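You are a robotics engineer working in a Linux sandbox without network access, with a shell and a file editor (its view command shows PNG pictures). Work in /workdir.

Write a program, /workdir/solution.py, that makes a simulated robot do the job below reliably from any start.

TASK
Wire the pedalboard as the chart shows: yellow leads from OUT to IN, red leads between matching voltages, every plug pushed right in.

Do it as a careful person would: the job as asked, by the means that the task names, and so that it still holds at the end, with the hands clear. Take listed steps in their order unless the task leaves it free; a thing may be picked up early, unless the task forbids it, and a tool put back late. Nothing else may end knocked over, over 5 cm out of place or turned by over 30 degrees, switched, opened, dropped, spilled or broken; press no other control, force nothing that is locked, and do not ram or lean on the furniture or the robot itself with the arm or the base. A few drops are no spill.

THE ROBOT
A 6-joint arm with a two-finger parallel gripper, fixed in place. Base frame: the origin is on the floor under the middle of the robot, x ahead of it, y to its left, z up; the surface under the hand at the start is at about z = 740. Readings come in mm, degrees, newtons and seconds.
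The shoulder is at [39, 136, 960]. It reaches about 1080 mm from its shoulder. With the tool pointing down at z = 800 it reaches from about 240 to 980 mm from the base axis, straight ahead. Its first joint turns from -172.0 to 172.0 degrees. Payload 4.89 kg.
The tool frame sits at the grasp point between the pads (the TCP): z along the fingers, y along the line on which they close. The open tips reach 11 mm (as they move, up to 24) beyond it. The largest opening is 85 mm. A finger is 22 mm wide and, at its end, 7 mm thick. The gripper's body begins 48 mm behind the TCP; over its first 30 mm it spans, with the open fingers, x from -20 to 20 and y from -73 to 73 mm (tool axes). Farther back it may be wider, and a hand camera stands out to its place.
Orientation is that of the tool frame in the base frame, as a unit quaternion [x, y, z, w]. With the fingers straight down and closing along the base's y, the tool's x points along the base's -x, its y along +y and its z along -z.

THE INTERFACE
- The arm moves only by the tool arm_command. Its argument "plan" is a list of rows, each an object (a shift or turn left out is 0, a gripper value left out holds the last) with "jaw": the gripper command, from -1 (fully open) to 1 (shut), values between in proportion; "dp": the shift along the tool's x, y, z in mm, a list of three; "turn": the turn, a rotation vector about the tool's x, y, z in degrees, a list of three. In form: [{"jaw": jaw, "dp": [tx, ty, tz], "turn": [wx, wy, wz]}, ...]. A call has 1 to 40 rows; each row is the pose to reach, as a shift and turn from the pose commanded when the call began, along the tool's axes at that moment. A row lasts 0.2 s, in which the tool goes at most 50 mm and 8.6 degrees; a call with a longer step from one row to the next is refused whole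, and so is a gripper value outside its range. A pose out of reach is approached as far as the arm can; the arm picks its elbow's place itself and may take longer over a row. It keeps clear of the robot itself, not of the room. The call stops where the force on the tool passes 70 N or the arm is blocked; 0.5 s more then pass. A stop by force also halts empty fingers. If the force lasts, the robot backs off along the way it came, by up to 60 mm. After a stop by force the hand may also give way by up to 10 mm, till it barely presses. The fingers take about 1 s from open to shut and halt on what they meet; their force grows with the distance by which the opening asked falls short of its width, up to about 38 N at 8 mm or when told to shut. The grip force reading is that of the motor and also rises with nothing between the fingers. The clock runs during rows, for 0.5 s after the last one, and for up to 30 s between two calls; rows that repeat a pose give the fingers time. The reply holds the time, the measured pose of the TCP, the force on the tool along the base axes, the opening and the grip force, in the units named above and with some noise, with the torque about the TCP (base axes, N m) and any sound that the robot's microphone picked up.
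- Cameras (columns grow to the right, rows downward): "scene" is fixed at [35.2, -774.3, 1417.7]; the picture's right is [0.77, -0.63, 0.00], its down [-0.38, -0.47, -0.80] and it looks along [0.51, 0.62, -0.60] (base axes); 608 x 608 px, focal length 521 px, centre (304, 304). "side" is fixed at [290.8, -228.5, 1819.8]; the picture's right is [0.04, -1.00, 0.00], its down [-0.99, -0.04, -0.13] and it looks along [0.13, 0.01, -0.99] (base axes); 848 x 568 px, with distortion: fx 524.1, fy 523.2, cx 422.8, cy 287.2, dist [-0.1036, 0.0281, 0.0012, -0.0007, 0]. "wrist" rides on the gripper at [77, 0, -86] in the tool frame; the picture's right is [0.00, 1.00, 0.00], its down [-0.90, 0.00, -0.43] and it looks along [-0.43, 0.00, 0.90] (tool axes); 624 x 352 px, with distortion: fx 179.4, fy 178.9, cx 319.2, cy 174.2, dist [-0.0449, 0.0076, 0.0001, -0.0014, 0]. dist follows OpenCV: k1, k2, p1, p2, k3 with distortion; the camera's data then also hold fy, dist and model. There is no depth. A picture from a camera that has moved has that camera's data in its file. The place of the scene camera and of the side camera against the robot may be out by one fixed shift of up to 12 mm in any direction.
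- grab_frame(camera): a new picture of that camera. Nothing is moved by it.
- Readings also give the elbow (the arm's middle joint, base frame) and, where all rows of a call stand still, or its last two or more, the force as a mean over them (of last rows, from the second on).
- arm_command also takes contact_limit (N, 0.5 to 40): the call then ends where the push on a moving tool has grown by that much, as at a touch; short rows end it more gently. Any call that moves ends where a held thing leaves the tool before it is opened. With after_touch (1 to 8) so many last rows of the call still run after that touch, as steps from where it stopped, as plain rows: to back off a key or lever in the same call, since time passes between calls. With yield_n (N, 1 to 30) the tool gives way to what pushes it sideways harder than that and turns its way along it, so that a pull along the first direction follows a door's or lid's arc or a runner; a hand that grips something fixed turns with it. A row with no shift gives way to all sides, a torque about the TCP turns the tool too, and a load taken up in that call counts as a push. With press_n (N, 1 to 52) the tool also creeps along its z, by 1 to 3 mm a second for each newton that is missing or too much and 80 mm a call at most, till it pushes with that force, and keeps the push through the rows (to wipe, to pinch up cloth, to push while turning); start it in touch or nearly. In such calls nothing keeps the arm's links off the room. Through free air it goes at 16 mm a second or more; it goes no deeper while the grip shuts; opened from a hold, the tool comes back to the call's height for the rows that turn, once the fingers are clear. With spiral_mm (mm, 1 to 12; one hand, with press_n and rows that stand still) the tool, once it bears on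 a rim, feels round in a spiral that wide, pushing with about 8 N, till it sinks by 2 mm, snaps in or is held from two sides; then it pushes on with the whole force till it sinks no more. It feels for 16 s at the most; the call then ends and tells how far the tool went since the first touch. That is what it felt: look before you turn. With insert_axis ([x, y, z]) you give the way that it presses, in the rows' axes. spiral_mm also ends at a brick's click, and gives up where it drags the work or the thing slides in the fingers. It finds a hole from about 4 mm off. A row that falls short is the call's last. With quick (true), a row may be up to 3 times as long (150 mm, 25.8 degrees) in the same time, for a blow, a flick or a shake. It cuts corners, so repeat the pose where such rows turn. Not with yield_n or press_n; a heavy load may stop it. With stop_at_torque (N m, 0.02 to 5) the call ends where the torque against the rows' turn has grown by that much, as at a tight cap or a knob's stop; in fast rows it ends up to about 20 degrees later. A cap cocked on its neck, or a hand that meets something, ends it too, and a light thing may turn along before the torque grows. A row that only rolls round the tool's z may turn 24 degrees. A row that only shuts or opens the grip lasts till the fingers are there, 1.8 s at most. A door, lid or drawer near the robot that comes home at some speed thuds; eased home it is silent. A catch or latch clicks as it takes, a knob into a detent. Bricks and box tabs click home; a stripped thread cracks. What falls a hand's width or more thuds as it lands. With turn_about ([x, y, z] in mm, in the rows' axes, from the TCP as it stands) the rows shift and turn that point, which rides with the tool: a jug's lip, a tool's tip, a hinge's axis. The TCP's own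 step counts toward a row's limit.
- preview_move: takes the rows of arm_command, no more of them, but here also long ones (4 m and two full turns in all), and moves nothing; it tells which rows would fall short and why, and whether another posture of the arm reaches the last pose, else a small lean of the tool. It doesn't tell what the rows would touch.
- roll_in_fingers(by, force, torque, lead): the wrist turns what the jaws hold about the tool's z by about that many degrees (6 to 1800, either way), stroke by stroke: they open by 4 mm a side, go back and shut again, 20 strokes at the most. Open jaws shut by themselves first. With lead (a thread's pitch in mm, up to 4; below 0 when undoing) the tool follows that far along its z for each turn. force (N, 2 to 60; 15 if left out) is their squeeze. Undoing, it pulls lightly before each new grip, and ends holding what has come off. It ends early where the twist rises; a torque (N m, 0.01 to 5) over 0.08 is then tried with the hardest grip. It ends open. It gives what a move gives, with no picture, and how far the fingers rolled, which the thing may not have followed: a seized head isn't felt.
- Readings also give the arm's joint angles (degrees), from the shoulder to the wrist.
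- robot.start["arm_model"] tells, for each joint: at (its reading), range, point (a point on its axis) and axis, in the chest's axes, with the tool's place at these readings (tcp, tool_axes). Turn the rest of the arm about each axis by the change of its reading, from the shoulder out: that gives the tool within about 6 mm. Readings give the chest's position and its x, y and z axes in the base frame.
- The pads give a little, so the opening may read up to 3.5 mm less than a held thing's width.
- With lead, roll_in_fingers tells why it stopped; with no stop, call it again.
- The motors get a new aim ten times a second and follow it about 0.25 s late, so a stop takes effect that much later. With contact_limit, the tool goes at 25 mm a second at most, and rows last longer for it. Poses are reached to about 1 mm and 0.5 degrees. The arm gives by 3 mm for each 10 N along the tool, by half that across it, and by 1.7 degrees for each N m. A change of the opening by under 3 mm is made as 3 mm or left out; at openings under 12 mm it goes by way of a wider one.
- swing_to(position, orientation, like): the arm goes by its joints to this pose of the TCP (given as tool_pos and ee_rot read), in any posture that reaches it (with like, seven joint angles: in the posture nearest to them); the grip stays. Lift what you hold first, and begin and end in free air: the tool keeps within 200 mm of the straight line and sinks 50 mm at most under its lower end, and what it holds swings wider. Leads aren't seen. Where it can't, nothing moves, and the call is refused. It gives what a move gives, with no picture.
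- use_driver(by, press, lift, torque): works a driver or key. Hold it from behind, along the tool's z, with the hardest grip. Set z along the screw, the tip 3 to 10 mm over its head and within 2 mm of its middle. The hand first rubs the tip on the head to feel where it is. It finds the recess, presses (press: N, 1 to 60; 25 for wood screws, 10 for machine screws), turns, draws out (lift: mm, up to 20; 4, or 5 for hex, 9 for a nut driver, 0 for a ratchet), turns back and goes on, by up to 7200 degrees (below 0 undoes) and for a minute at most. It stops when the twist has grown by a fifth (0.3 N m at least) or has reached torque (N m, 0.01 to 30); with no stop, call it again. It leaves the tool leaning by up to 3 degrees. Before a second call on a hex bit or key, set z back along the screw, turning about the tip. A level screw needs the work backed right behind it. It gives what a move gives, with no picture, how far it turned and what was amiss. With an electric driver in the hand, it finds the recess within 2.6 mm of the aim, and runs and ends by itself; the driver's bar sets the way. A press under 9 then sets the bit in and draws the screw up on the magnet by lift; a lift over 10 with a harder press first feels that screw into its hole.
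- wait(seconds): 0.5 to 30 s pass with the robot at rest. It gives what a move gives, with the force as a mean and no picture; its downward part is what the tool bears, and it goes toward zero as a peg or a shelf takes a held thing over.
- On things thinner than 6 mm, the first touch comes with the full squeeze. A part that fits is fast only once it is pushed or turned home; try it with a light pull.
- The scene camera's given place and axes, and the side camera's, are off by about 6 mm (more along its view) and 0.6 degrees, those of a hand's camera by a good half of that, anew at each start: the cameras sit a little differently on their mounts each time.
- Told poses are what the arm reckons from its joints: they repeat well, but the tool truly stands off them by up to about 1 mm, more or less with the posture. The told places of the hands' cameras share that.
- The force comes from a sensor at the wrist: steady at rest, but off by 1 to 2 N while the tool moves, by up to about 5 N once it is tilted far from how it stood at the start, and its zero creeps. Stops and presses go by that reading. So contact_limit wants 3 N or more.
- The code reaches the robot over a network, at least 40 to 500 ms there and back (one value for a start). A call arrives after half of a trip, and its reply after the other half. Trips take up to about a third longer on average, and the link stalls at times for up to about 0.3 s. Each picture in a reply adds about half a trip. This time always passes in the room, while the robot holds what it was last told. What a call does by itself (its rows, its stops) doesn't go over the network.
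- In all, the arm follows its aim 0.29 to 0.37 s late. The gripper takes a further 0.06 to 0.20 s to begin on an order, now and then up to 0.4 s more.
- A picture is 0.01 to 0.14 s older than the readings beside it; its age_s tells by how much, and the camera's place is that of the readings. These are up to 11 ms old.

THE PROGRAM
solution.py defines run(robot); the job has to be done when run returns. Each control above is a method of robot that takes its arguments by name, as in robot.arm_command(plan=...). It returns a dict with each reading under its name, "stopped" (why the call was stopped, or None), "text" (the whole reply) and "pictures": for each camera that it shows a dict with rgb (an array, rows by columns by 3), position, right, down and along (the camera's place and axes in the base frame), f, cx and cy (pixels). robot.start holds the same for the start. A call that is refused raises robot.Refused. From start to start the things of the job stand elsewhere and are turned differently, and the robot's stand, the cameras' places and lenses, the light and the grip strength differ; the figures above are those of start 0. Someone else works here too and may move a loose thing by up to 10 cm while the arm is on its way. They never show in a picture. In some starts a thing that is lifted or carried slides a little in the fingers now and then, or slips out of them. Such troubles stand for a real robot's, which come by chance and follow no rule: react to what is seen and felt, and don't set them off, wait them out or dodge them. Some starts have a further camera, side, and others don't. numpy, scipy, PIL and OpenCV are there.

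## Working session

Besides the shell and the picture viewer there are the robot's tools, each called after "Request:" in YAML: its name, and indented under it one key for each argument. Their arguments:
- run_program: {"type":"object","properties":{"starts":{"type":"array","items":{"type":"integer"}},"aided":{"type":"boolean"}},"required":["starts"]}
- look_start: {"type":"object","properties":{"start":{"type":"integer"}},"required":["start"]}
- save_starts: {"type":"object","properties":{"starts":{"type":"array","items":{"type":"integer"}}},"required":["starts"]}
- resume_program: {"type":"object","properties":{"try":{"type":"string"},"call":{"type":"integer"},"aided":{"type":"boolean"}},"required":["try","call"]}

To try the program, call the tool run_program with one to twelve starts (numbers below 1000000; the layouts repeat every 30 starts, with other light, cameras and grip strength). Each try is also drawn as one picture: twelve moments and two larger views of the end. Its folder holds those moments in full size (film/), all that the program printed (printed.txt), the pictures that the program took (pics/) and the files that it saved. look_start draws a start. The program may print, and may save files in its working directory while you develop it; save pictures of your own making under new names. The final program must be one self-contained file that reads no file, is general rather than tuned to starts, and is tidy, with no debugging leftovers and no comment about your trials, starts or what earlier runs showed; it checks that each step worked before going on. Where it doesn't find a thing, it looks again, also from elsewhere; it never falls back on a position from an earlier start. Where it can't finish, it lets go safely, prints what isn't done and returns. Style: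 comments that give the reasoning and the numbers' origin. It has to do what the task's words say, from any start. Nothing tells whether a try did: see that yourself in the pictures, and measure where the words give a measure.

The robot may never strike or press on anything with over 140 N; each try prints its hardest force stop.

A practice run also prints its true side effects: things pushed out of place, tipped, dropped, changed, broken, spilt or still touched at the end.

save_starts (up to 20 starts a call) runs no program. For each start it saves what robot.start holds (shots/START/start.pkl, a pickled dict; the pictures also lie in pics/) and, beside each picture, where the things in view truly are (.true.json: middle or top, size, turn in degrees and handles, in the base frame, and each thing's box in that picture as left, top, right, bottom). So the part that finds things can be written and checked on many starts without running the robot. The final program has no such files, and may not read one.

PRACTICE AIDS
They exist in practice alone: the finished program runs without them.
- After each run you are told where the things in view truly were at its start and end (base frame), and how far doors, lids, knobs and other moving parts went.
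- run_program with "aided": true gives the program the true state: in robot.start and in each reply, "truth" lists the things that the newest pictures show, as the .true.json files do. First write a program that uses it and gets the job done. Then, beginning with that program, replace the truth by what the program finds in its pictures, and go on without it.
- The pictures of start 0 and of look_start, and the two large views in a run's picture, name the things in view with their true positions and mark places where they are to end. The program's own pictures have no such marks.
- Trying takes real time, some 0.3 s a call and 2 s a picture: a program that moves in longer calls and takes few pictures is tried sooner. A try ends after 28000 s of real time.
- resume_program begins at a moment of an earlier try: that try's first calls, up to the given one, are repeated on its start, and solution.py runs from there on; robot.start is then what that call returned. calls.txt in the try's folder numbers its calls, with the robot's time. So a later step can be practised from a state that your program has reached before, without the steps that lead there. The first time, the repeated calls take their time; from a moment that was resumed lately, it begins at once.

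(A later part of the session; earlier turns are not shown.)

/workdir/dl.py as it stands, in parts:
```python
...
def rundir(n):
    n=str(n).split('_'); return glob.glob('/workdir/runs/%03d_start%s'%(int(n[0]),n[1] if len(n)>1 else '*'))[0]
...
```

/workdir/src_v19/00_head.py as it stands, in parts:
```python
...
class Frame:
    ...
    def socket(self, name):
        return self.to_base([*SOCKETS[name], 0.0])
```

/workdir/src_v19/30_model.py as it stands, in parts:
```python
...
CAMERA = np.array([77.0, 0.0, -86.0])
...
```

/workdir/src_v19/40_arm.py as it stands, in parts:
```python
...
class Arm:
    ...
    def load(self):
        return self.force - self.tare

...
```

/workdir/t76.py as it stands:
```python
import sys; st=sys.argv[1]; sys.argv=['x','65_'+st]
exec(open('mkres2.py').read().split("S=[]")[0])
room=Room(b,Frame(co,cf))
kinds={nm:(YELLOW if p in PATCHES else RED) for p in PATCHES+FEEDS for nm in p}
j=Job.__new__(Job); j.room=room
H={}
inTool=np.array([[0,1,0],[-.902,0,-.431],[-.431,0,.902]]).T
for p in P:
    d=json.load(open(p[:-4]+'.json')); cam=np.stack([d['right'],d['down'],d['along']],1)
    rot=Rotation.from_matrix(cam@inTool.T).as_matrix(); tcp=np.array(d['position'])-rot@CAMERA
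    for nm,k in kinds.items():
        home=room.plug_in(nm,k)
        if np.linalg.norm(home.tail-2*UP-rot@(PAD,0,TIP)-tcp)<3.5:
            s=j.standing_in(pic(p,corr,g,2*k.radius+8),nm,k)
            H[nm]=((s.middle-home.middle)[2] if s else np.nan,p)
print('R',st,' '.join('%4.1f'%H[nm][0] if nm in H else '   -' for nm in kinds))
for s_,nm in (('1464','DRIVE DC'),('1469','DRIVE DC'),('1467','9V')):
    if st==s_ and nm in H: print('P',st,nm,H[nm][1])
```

View /workdir/v/ends0.jpg

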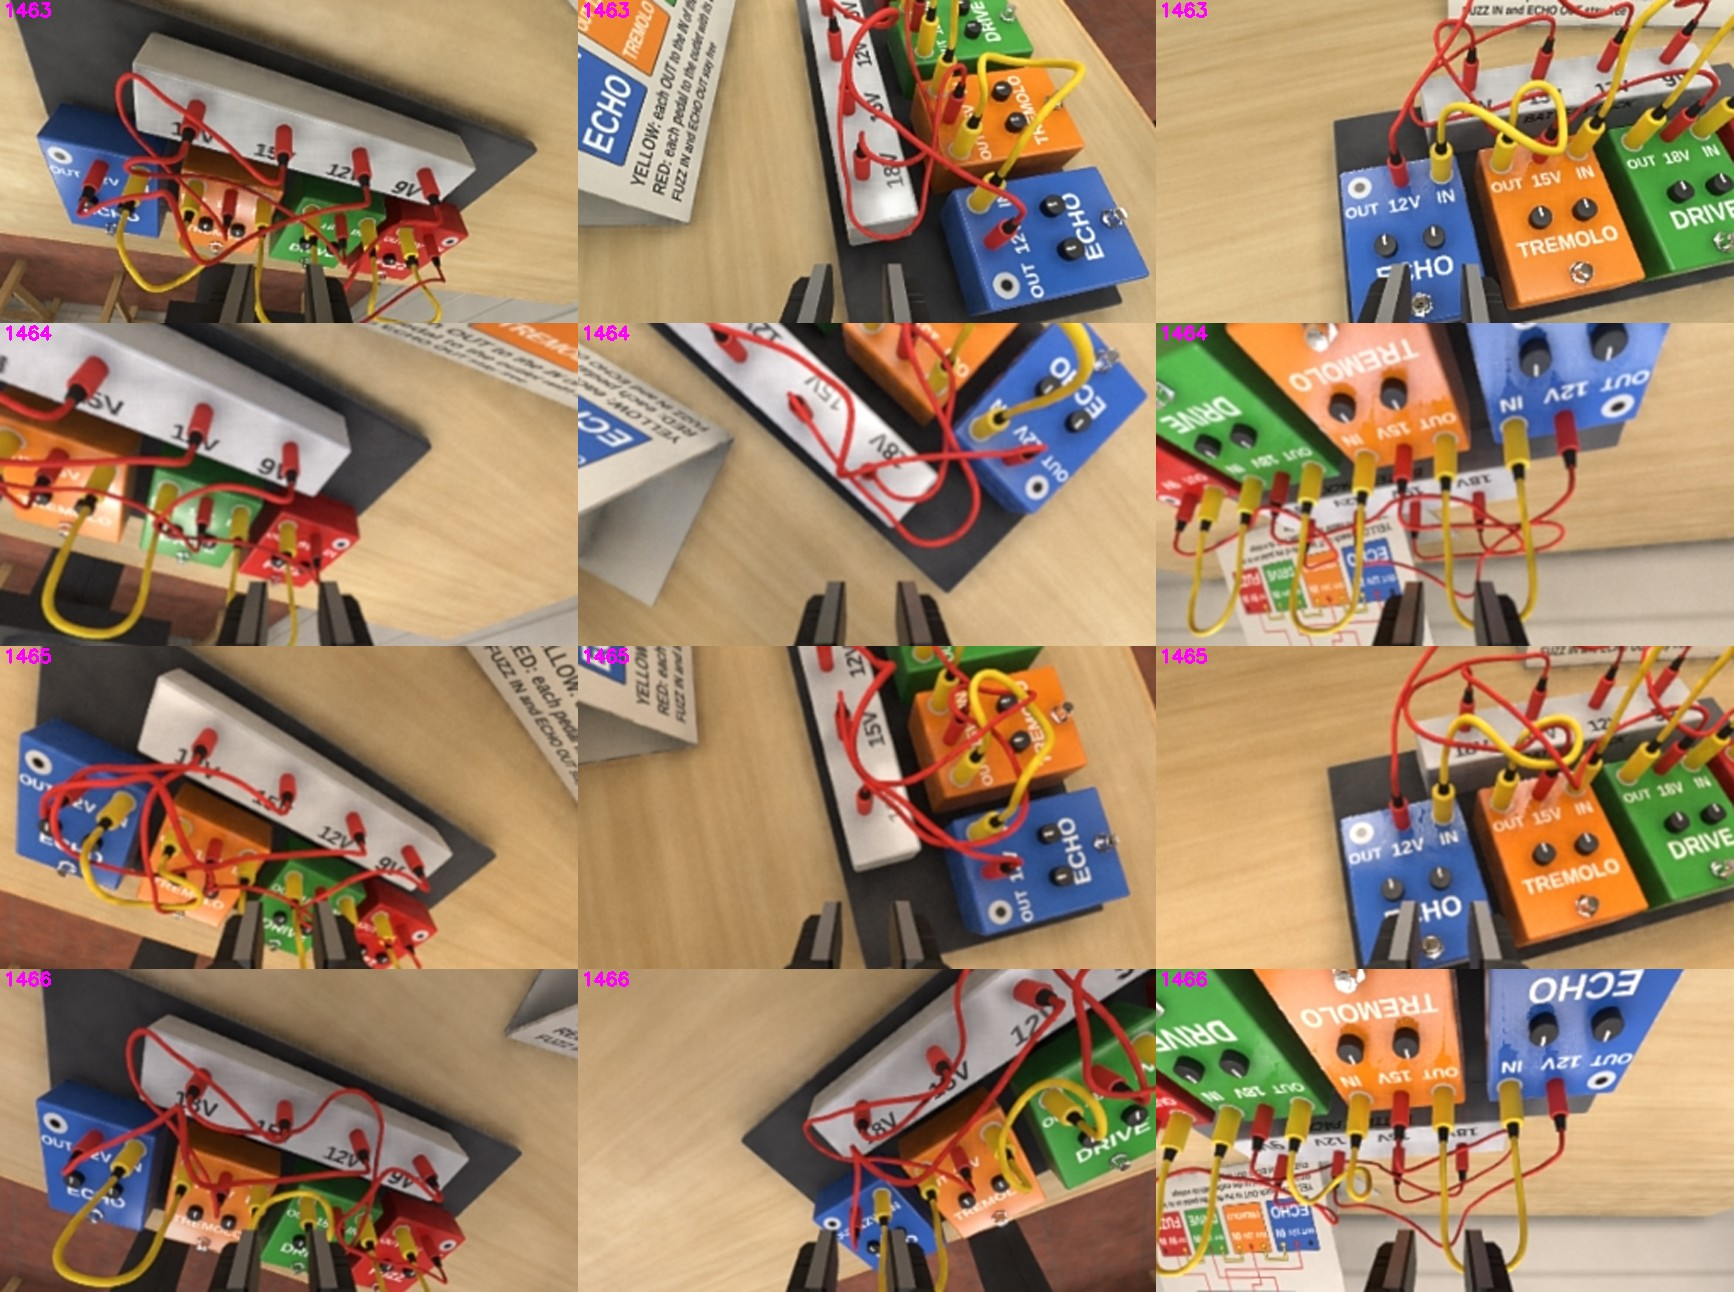

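View /workdir/v/ends1.jpg

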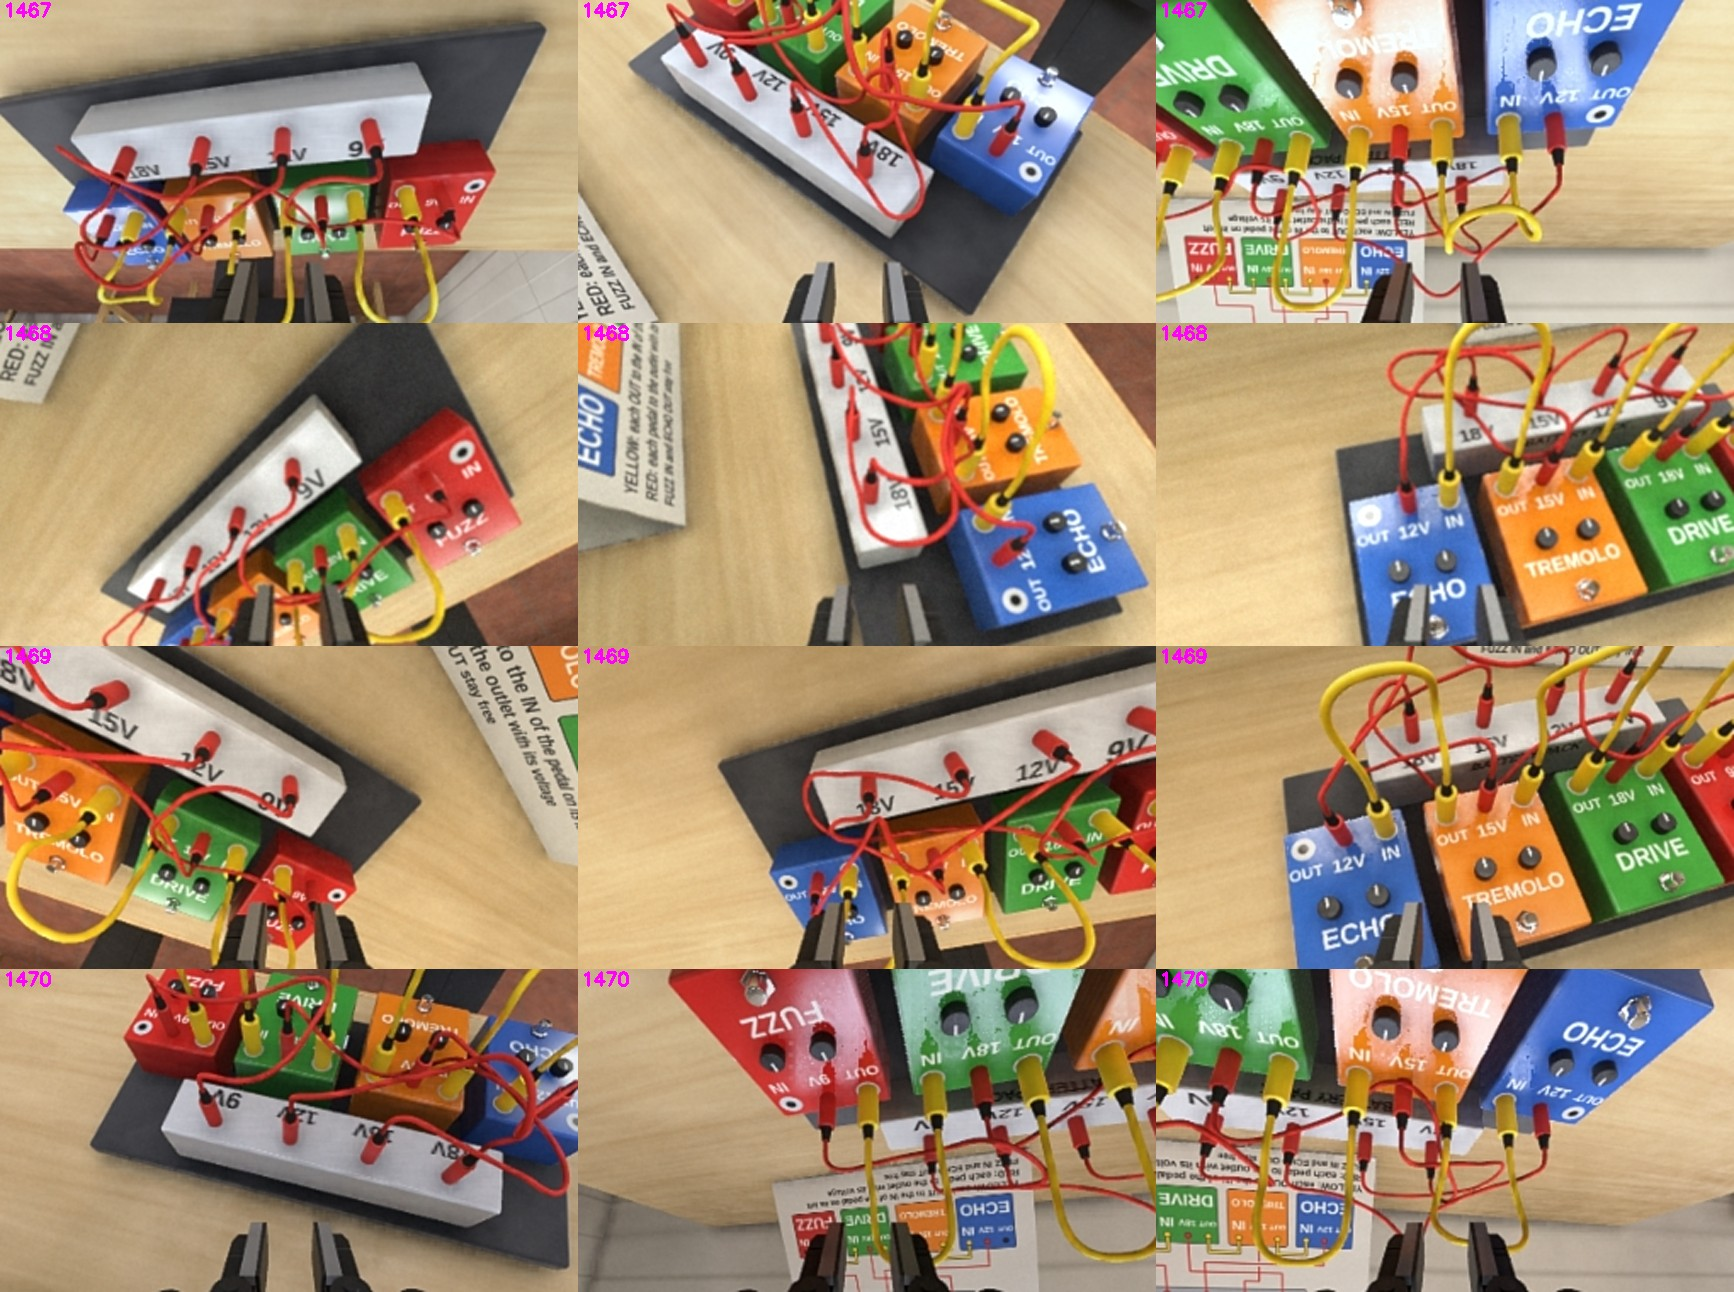

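View /workdir/v/ends2.jpg

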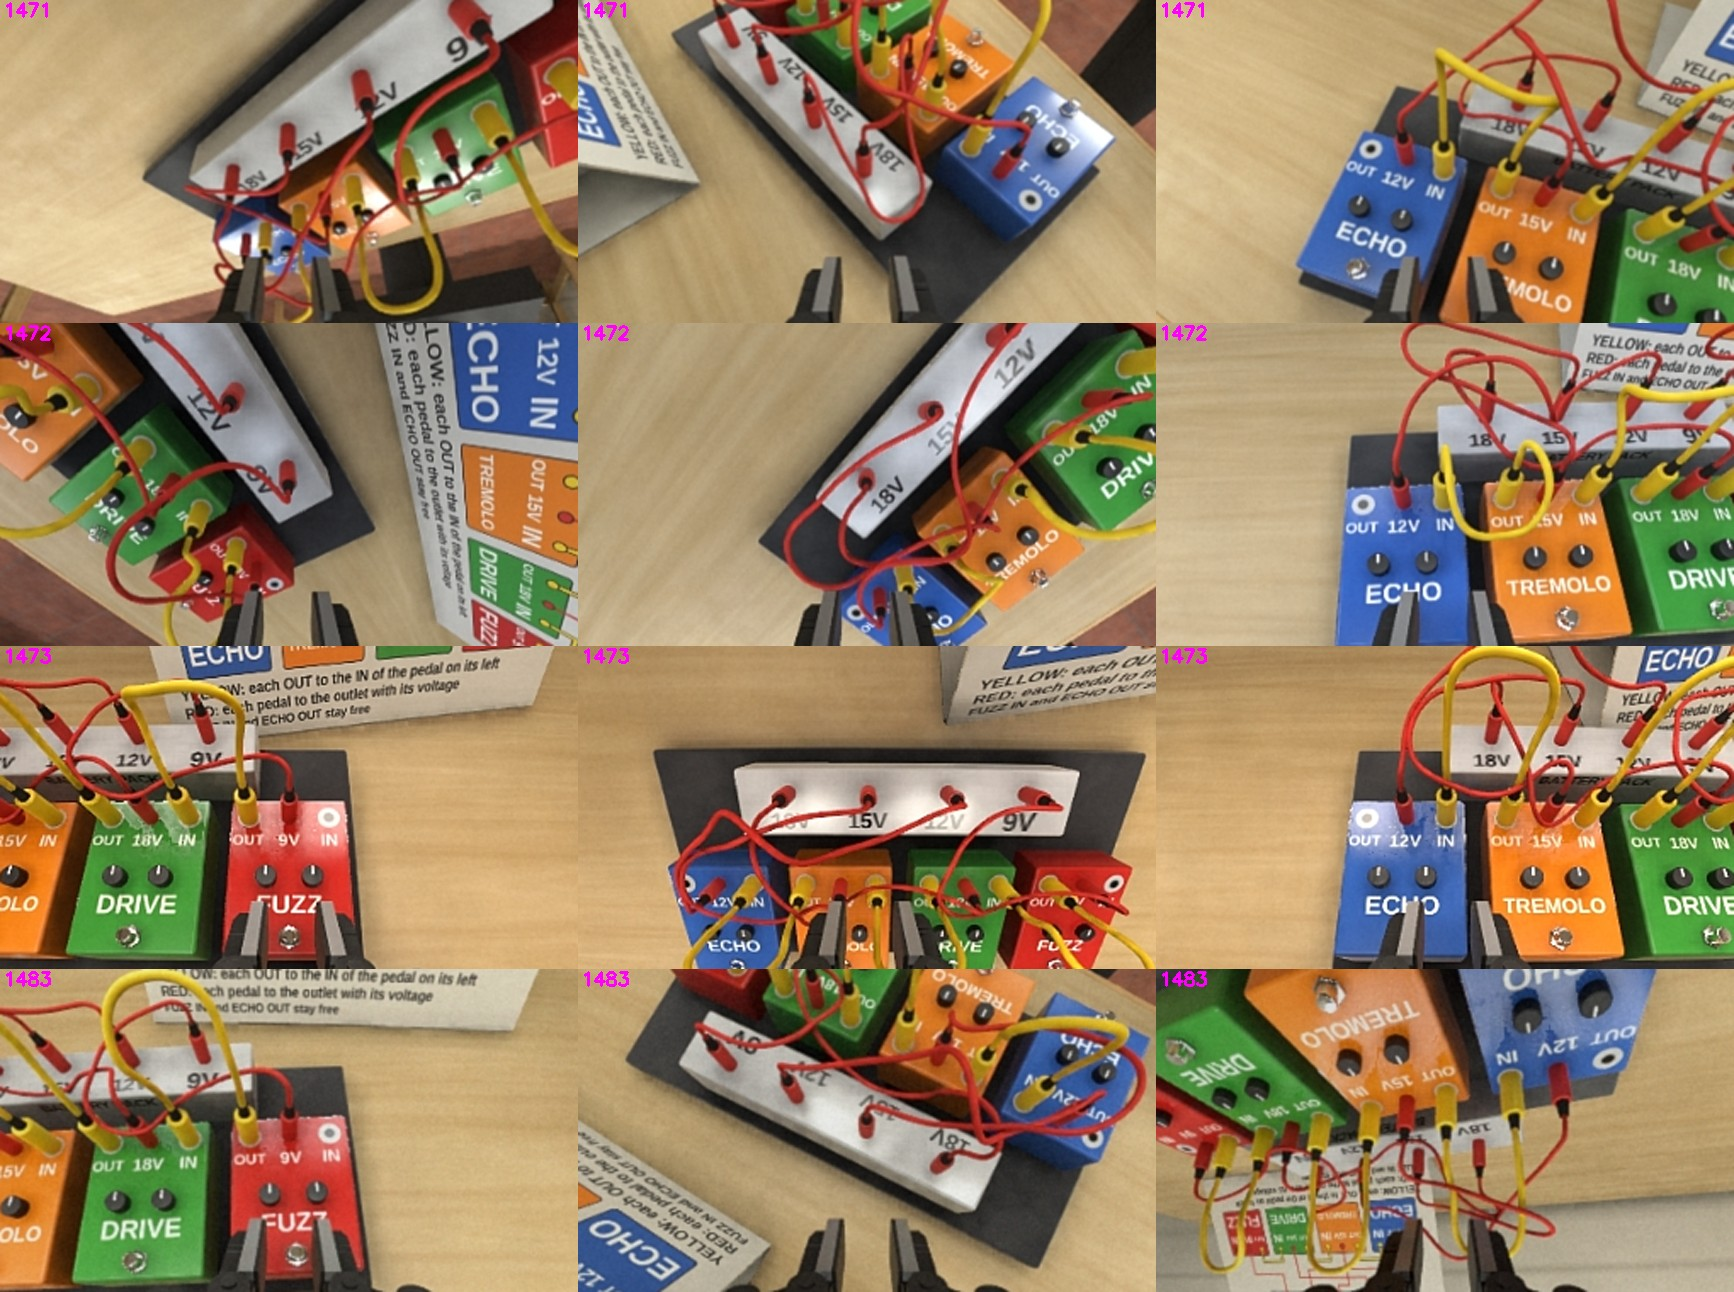

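```bash
cd /workdir && sed -i 's/<3.5:/<7:/' t76.py && for s in 1463 1464 1465 1466 1467 1468 1469 1470 1471 1472 1473 1483; do python3 t76.py $s & done | grep '^R' | sort; wait; cat fp.py; cat > t77.py <<'E'
import sys; st=sys.argv[1]; nm=sys.argv[2]; sys.argv=['x','65_'+st]
exec(open('mkres2.py').read().split("S=[]")[0])
calls=[l.split() for l in open(rundir(r)+'/calls.txt') if 'grab_frame' in l]
inTool=np.array([[0,1,0],[-.902,0,-.431],[-.431,0,.902]]).T
out=[]
for p in P:
    d=json.load(open(p[:-4]+'.json')); cam=np.stack([d['right'],d['down'],d['along']],1)
    rot=Rotation.from_matrix(cam@inTool.T).as_matrix(); tcp=np.array(d['position'])-rot@CAMERA
    if np.linalg.norm((tcp-b.socket(nm))[:2])<35: out.append('%s:%d'%(os.path.basename(p)[:3],(tcp-b.socket(nm))[2]))
print(st,nm,' '.join(out))
E
python3 t77.py 1466 15V; python3 t77.py 1483 'DRIVE IN'
```

```text
R 1463  0.1 -0.4  0.6  0.1 -0.1  0.6  1.4  0.6 -0.1  0.1  1.1 -0.1  0.9  0.1
R 1464  0.6  0.9  0.4  0.6  0.1  0.4  0.1  0.6  0.6  0.6  0.9  0.4  0.6  0.1
R 1465  0.9  0.6  1.1  0.4  0.6  0.4  0.9  0.6 -0.1 -0.4  1.4  0.4  0.1  0.1
R 1466  0.6  0.4  0.9  0.4 -0.1  0.4 -0.4  0.6 -0.9  0.4  0.4 -0.4 -0.4  0.4
R 1467  1.4  0.4  0.9  0.6  0.6  0.9  0.1  0.9  0.1  0.4  1.4  0.1  1.1 -0.1
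R 1468  0.4  0.1 -0.1  0.4  0.1 -0.4  0.9  0.4  0.1  0.4  0.4  0.1 -0.1  0.1
R 1469 -0.1  0.4 -0.1 -0.1  0.1  0.1  0.4  0.1  1.1  0.4 -0.1  0.4  0.1 -0.1
R 1470 -0.4  0.4 -0.1  0.4  0.1  0.4 -0.1 -0.1  0.1  0.6  0.9  0.6  0.1 -0.1
R 1471  0.4  0.1  0.4  0.1  0.1 -0.1  0.9  0.4  0.1 -0.1  0.4  1.4 -0.4 -0.1
R 1472  0.4  0.1  0.1  1.1  0.1 -0.1 -0.4  0.1 -0.1  0.4  0.9  0.1  0.1 -0.1
R 1473  0.4  0.4 -0.9 -0.1  0.1 -0.1  0.9 -0.1  0.4  0.1  0.1 -0.4 -0.1 -0.1
R 1483  0.1 -0.1 -0.4  0.1  0.4 -0.4 -0.4 -0.4 -0.6 -0.1 -0.4 -0.4  0.1 -0.1
# fp.py RUN_START callfrom callto cols scale : wrist pictures of a run by call number
import sys,glob,os,cv2,numpy as np
r='runs/'+sys.argv[1]; a,b,cols,sc=int(sys.argv[2]),int(sys.argv[3]),int(sys.argv[4]),float(sys.argv[5])
calls=[(int(l.split()[0]),l.split()[1]) for l in open(r+'/calls.txt') if 'grab_frame' in l]
pics=[p for p in sorted(glob.glob(r+'/pics/*.png'),key=lambda p:int(os.path.basename(p).split('_')[0])) if not os.path.basename(p).startswith('000')]
print(len(calls),len(pics))
ims=[]
for (c,t),p in zip(calls,pics):
    if a<=c<=b:
        im=cv2.resize(cv2.imread(p),None,fx=sc,fy=sc,interpolation=cv2.INTER_CUBIC)
        cv2.putText(im,f'call {c} {t}s {os.path.basename(p)}',(5,18),0,0.55,(255,255,0),2); ims.append(im)
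while len(ims)%cols: ims.append(ims[0]*0)
cv2.imwrite('/workdir/v_fp.png',np.vstack([np.hstack(ims[i:i+cols]) for i in range(0,len(ims),cols)]))
1466 15V 002:130 319:41 326:31 363:42 370:32 373:57 383:57 627:148 630:147
1483 DRIVE IN 243:172 268:170 313:60 359:41 368:56
```

```bash
cd /workdir && python3 - <<'E'
import glob,os,cv2,numpy as np
def sheet(st,a,b,out,cols=4,n=16):
    ps=[p for p in sorted(glob.glob(f'runs/065_start{st}/pics/*_wrist.png')) if a<=int(os.path.basename(p).split('_')[0])<=b]
    if len(ps)>n: ps=[ps[i] for i in np.linspace(0,len(ps)-1,n).round().astype(int)]
    ims=[]
    for p in ps:
        im=cv2.resize(cv2.imread(p),None,fx=.7,fy=.7,interpolation=cv2.INTER_AREA); cv2.putText(im,f'{st} {os.path.basename(p)[:3]}',(5,18),0,.55,(255,255,0),2); ims.append(im)
    while len(ims)%cols: ims.append(ims[0]*0)
    cv2.imwrite(out,np.vstack([np.hstack(ims[i:i+cols]) for i in range(0,len(ims),cols)]),[1,88])
sheet(1466,305,384,'v/s1.jpg'); sheet(1483,160,270,'v/s2.jpg')
E
```

```text
(no output)
```

View /workdir/v/s1.jpg

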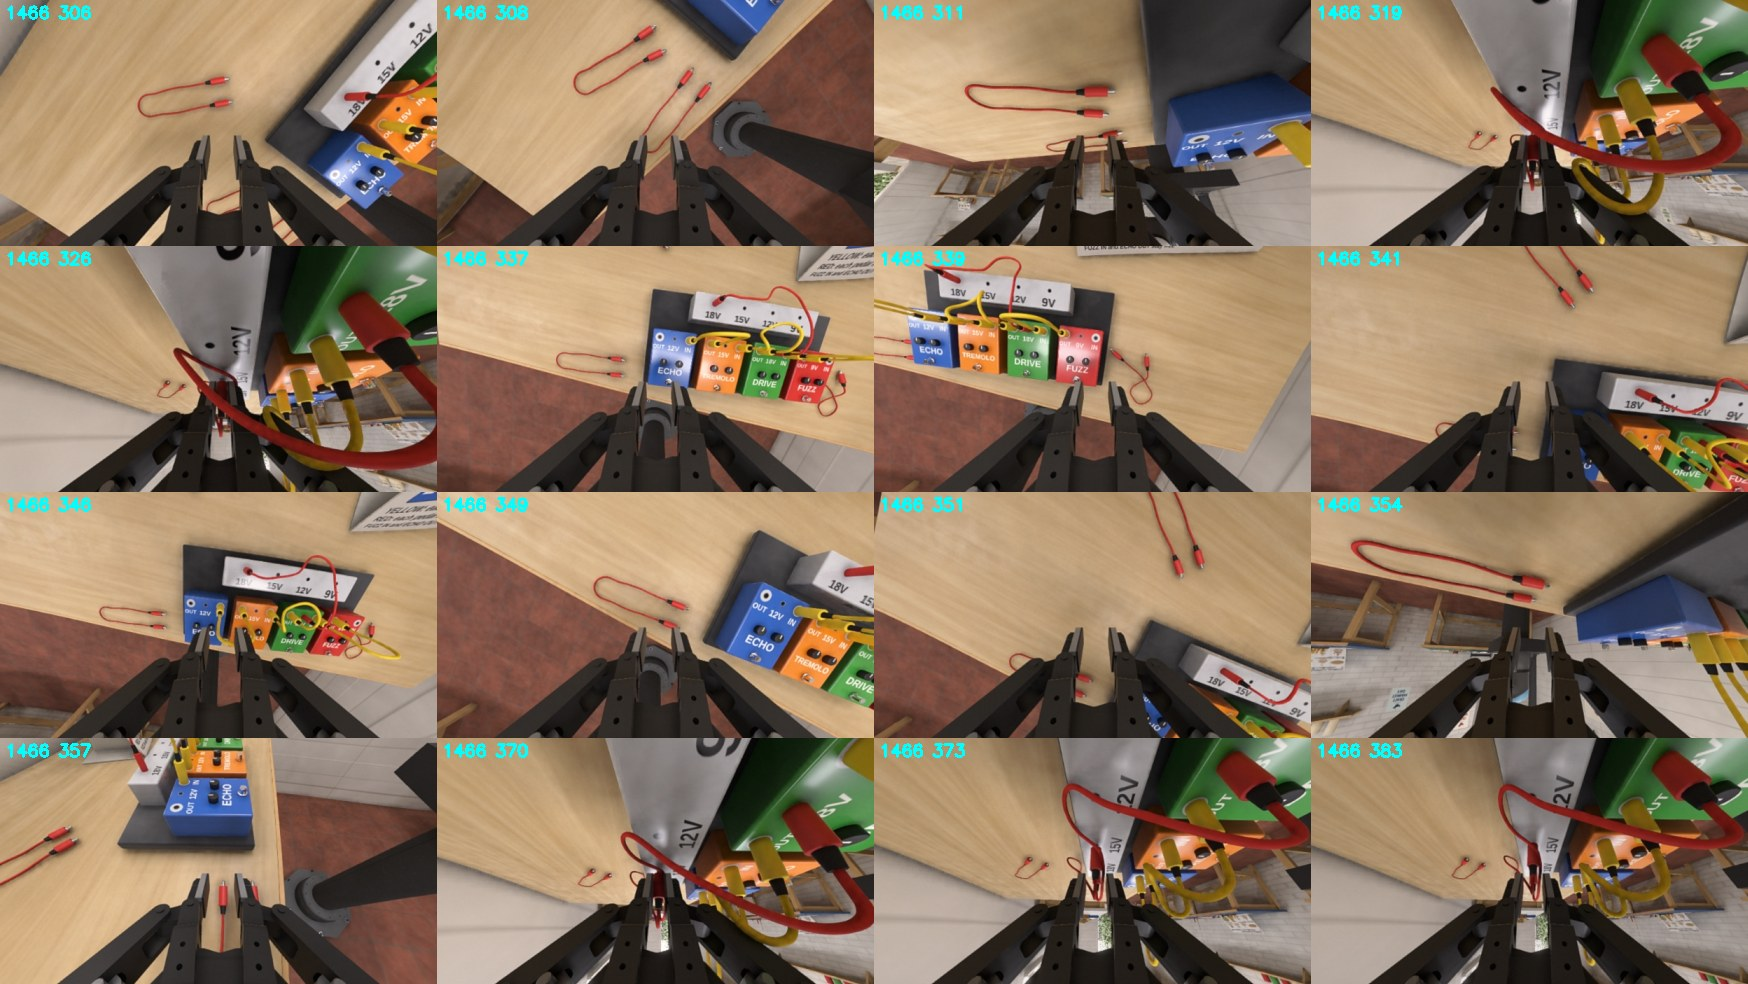

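View /workdir/v/s2.jpg

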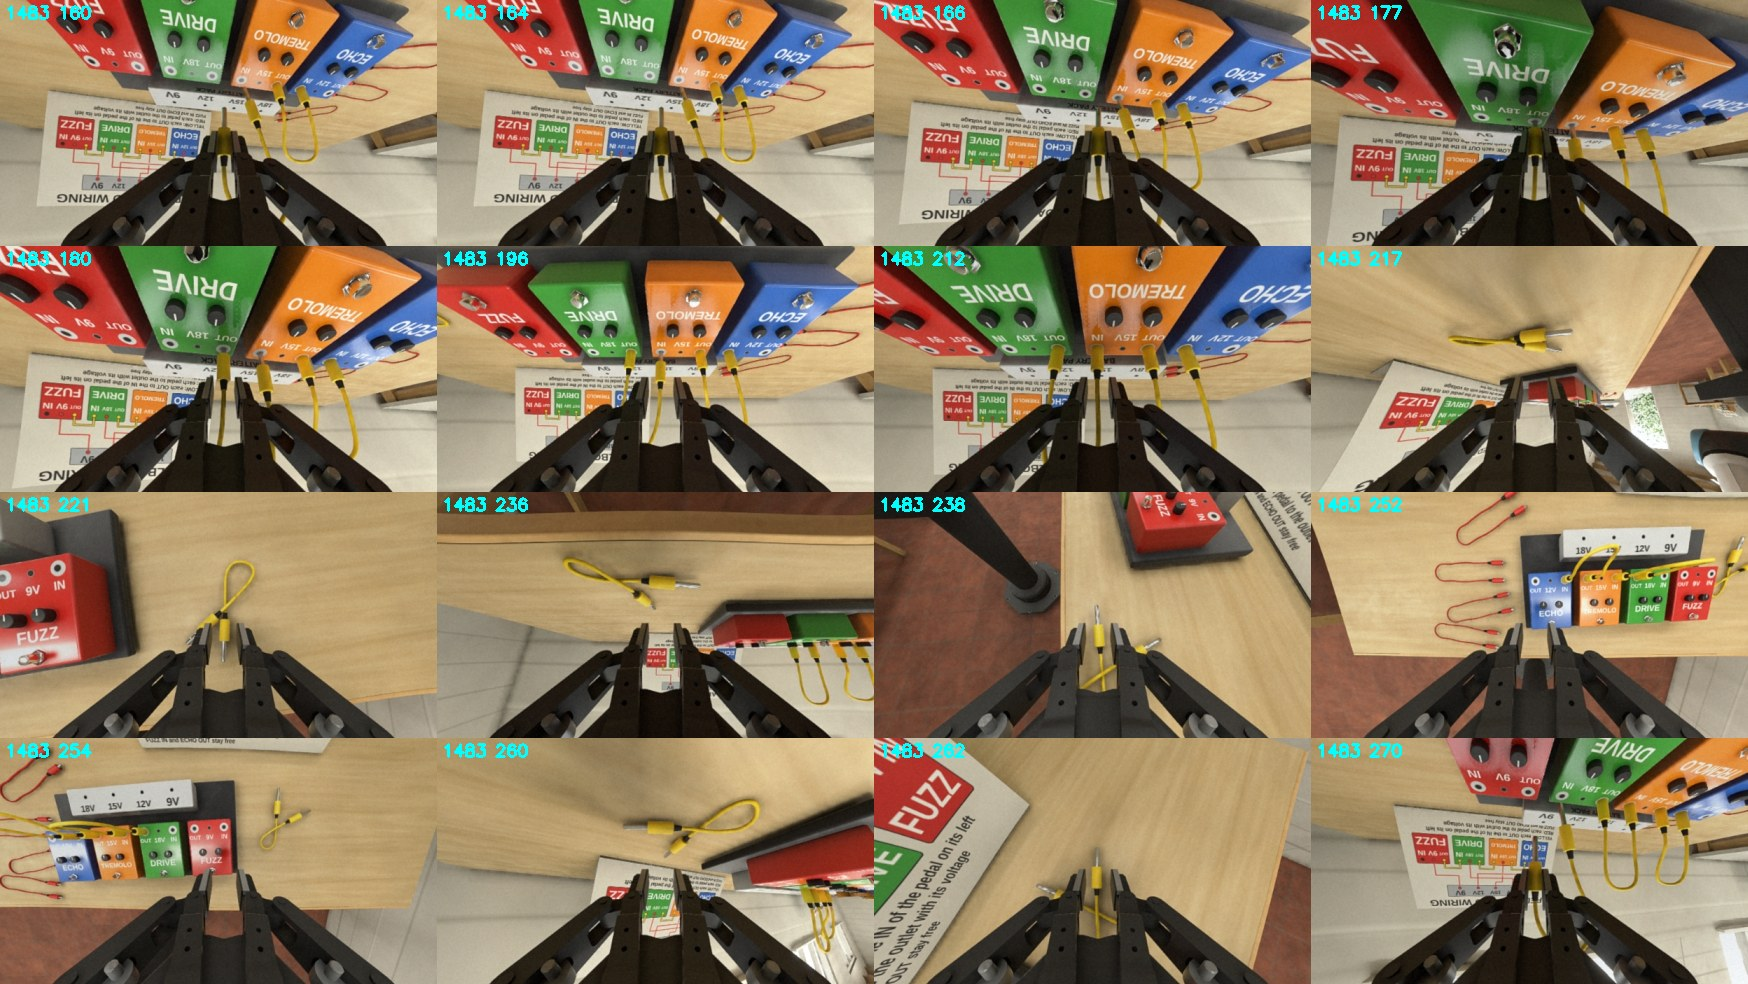

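```bash
cd /workdir && cmp solution.py runs/065_start1483/solution.py && echo same-as-tested; grep -nE "DEV|open\(|pickle|truth|imwrite|\blog\(" solution.py; grep -n "print(" solution.py
```

```text
same-as-tested
176:    return np.stack([(r - g) / total, (g - b) / total, 0.15 * np.log(total)], -1)
2339:                        print(f'Setback with the lead between {pair[0]} and {pair[1]}: {setback}.')
2358:        print(f'Nothing is wired: {setback}.')
2364:        print(f'Stopped: {trouble}.')
2366:        print(f'Not done: the lead between {first} and {second}.')
2368:        print('All seven leads are plugged in.')
```

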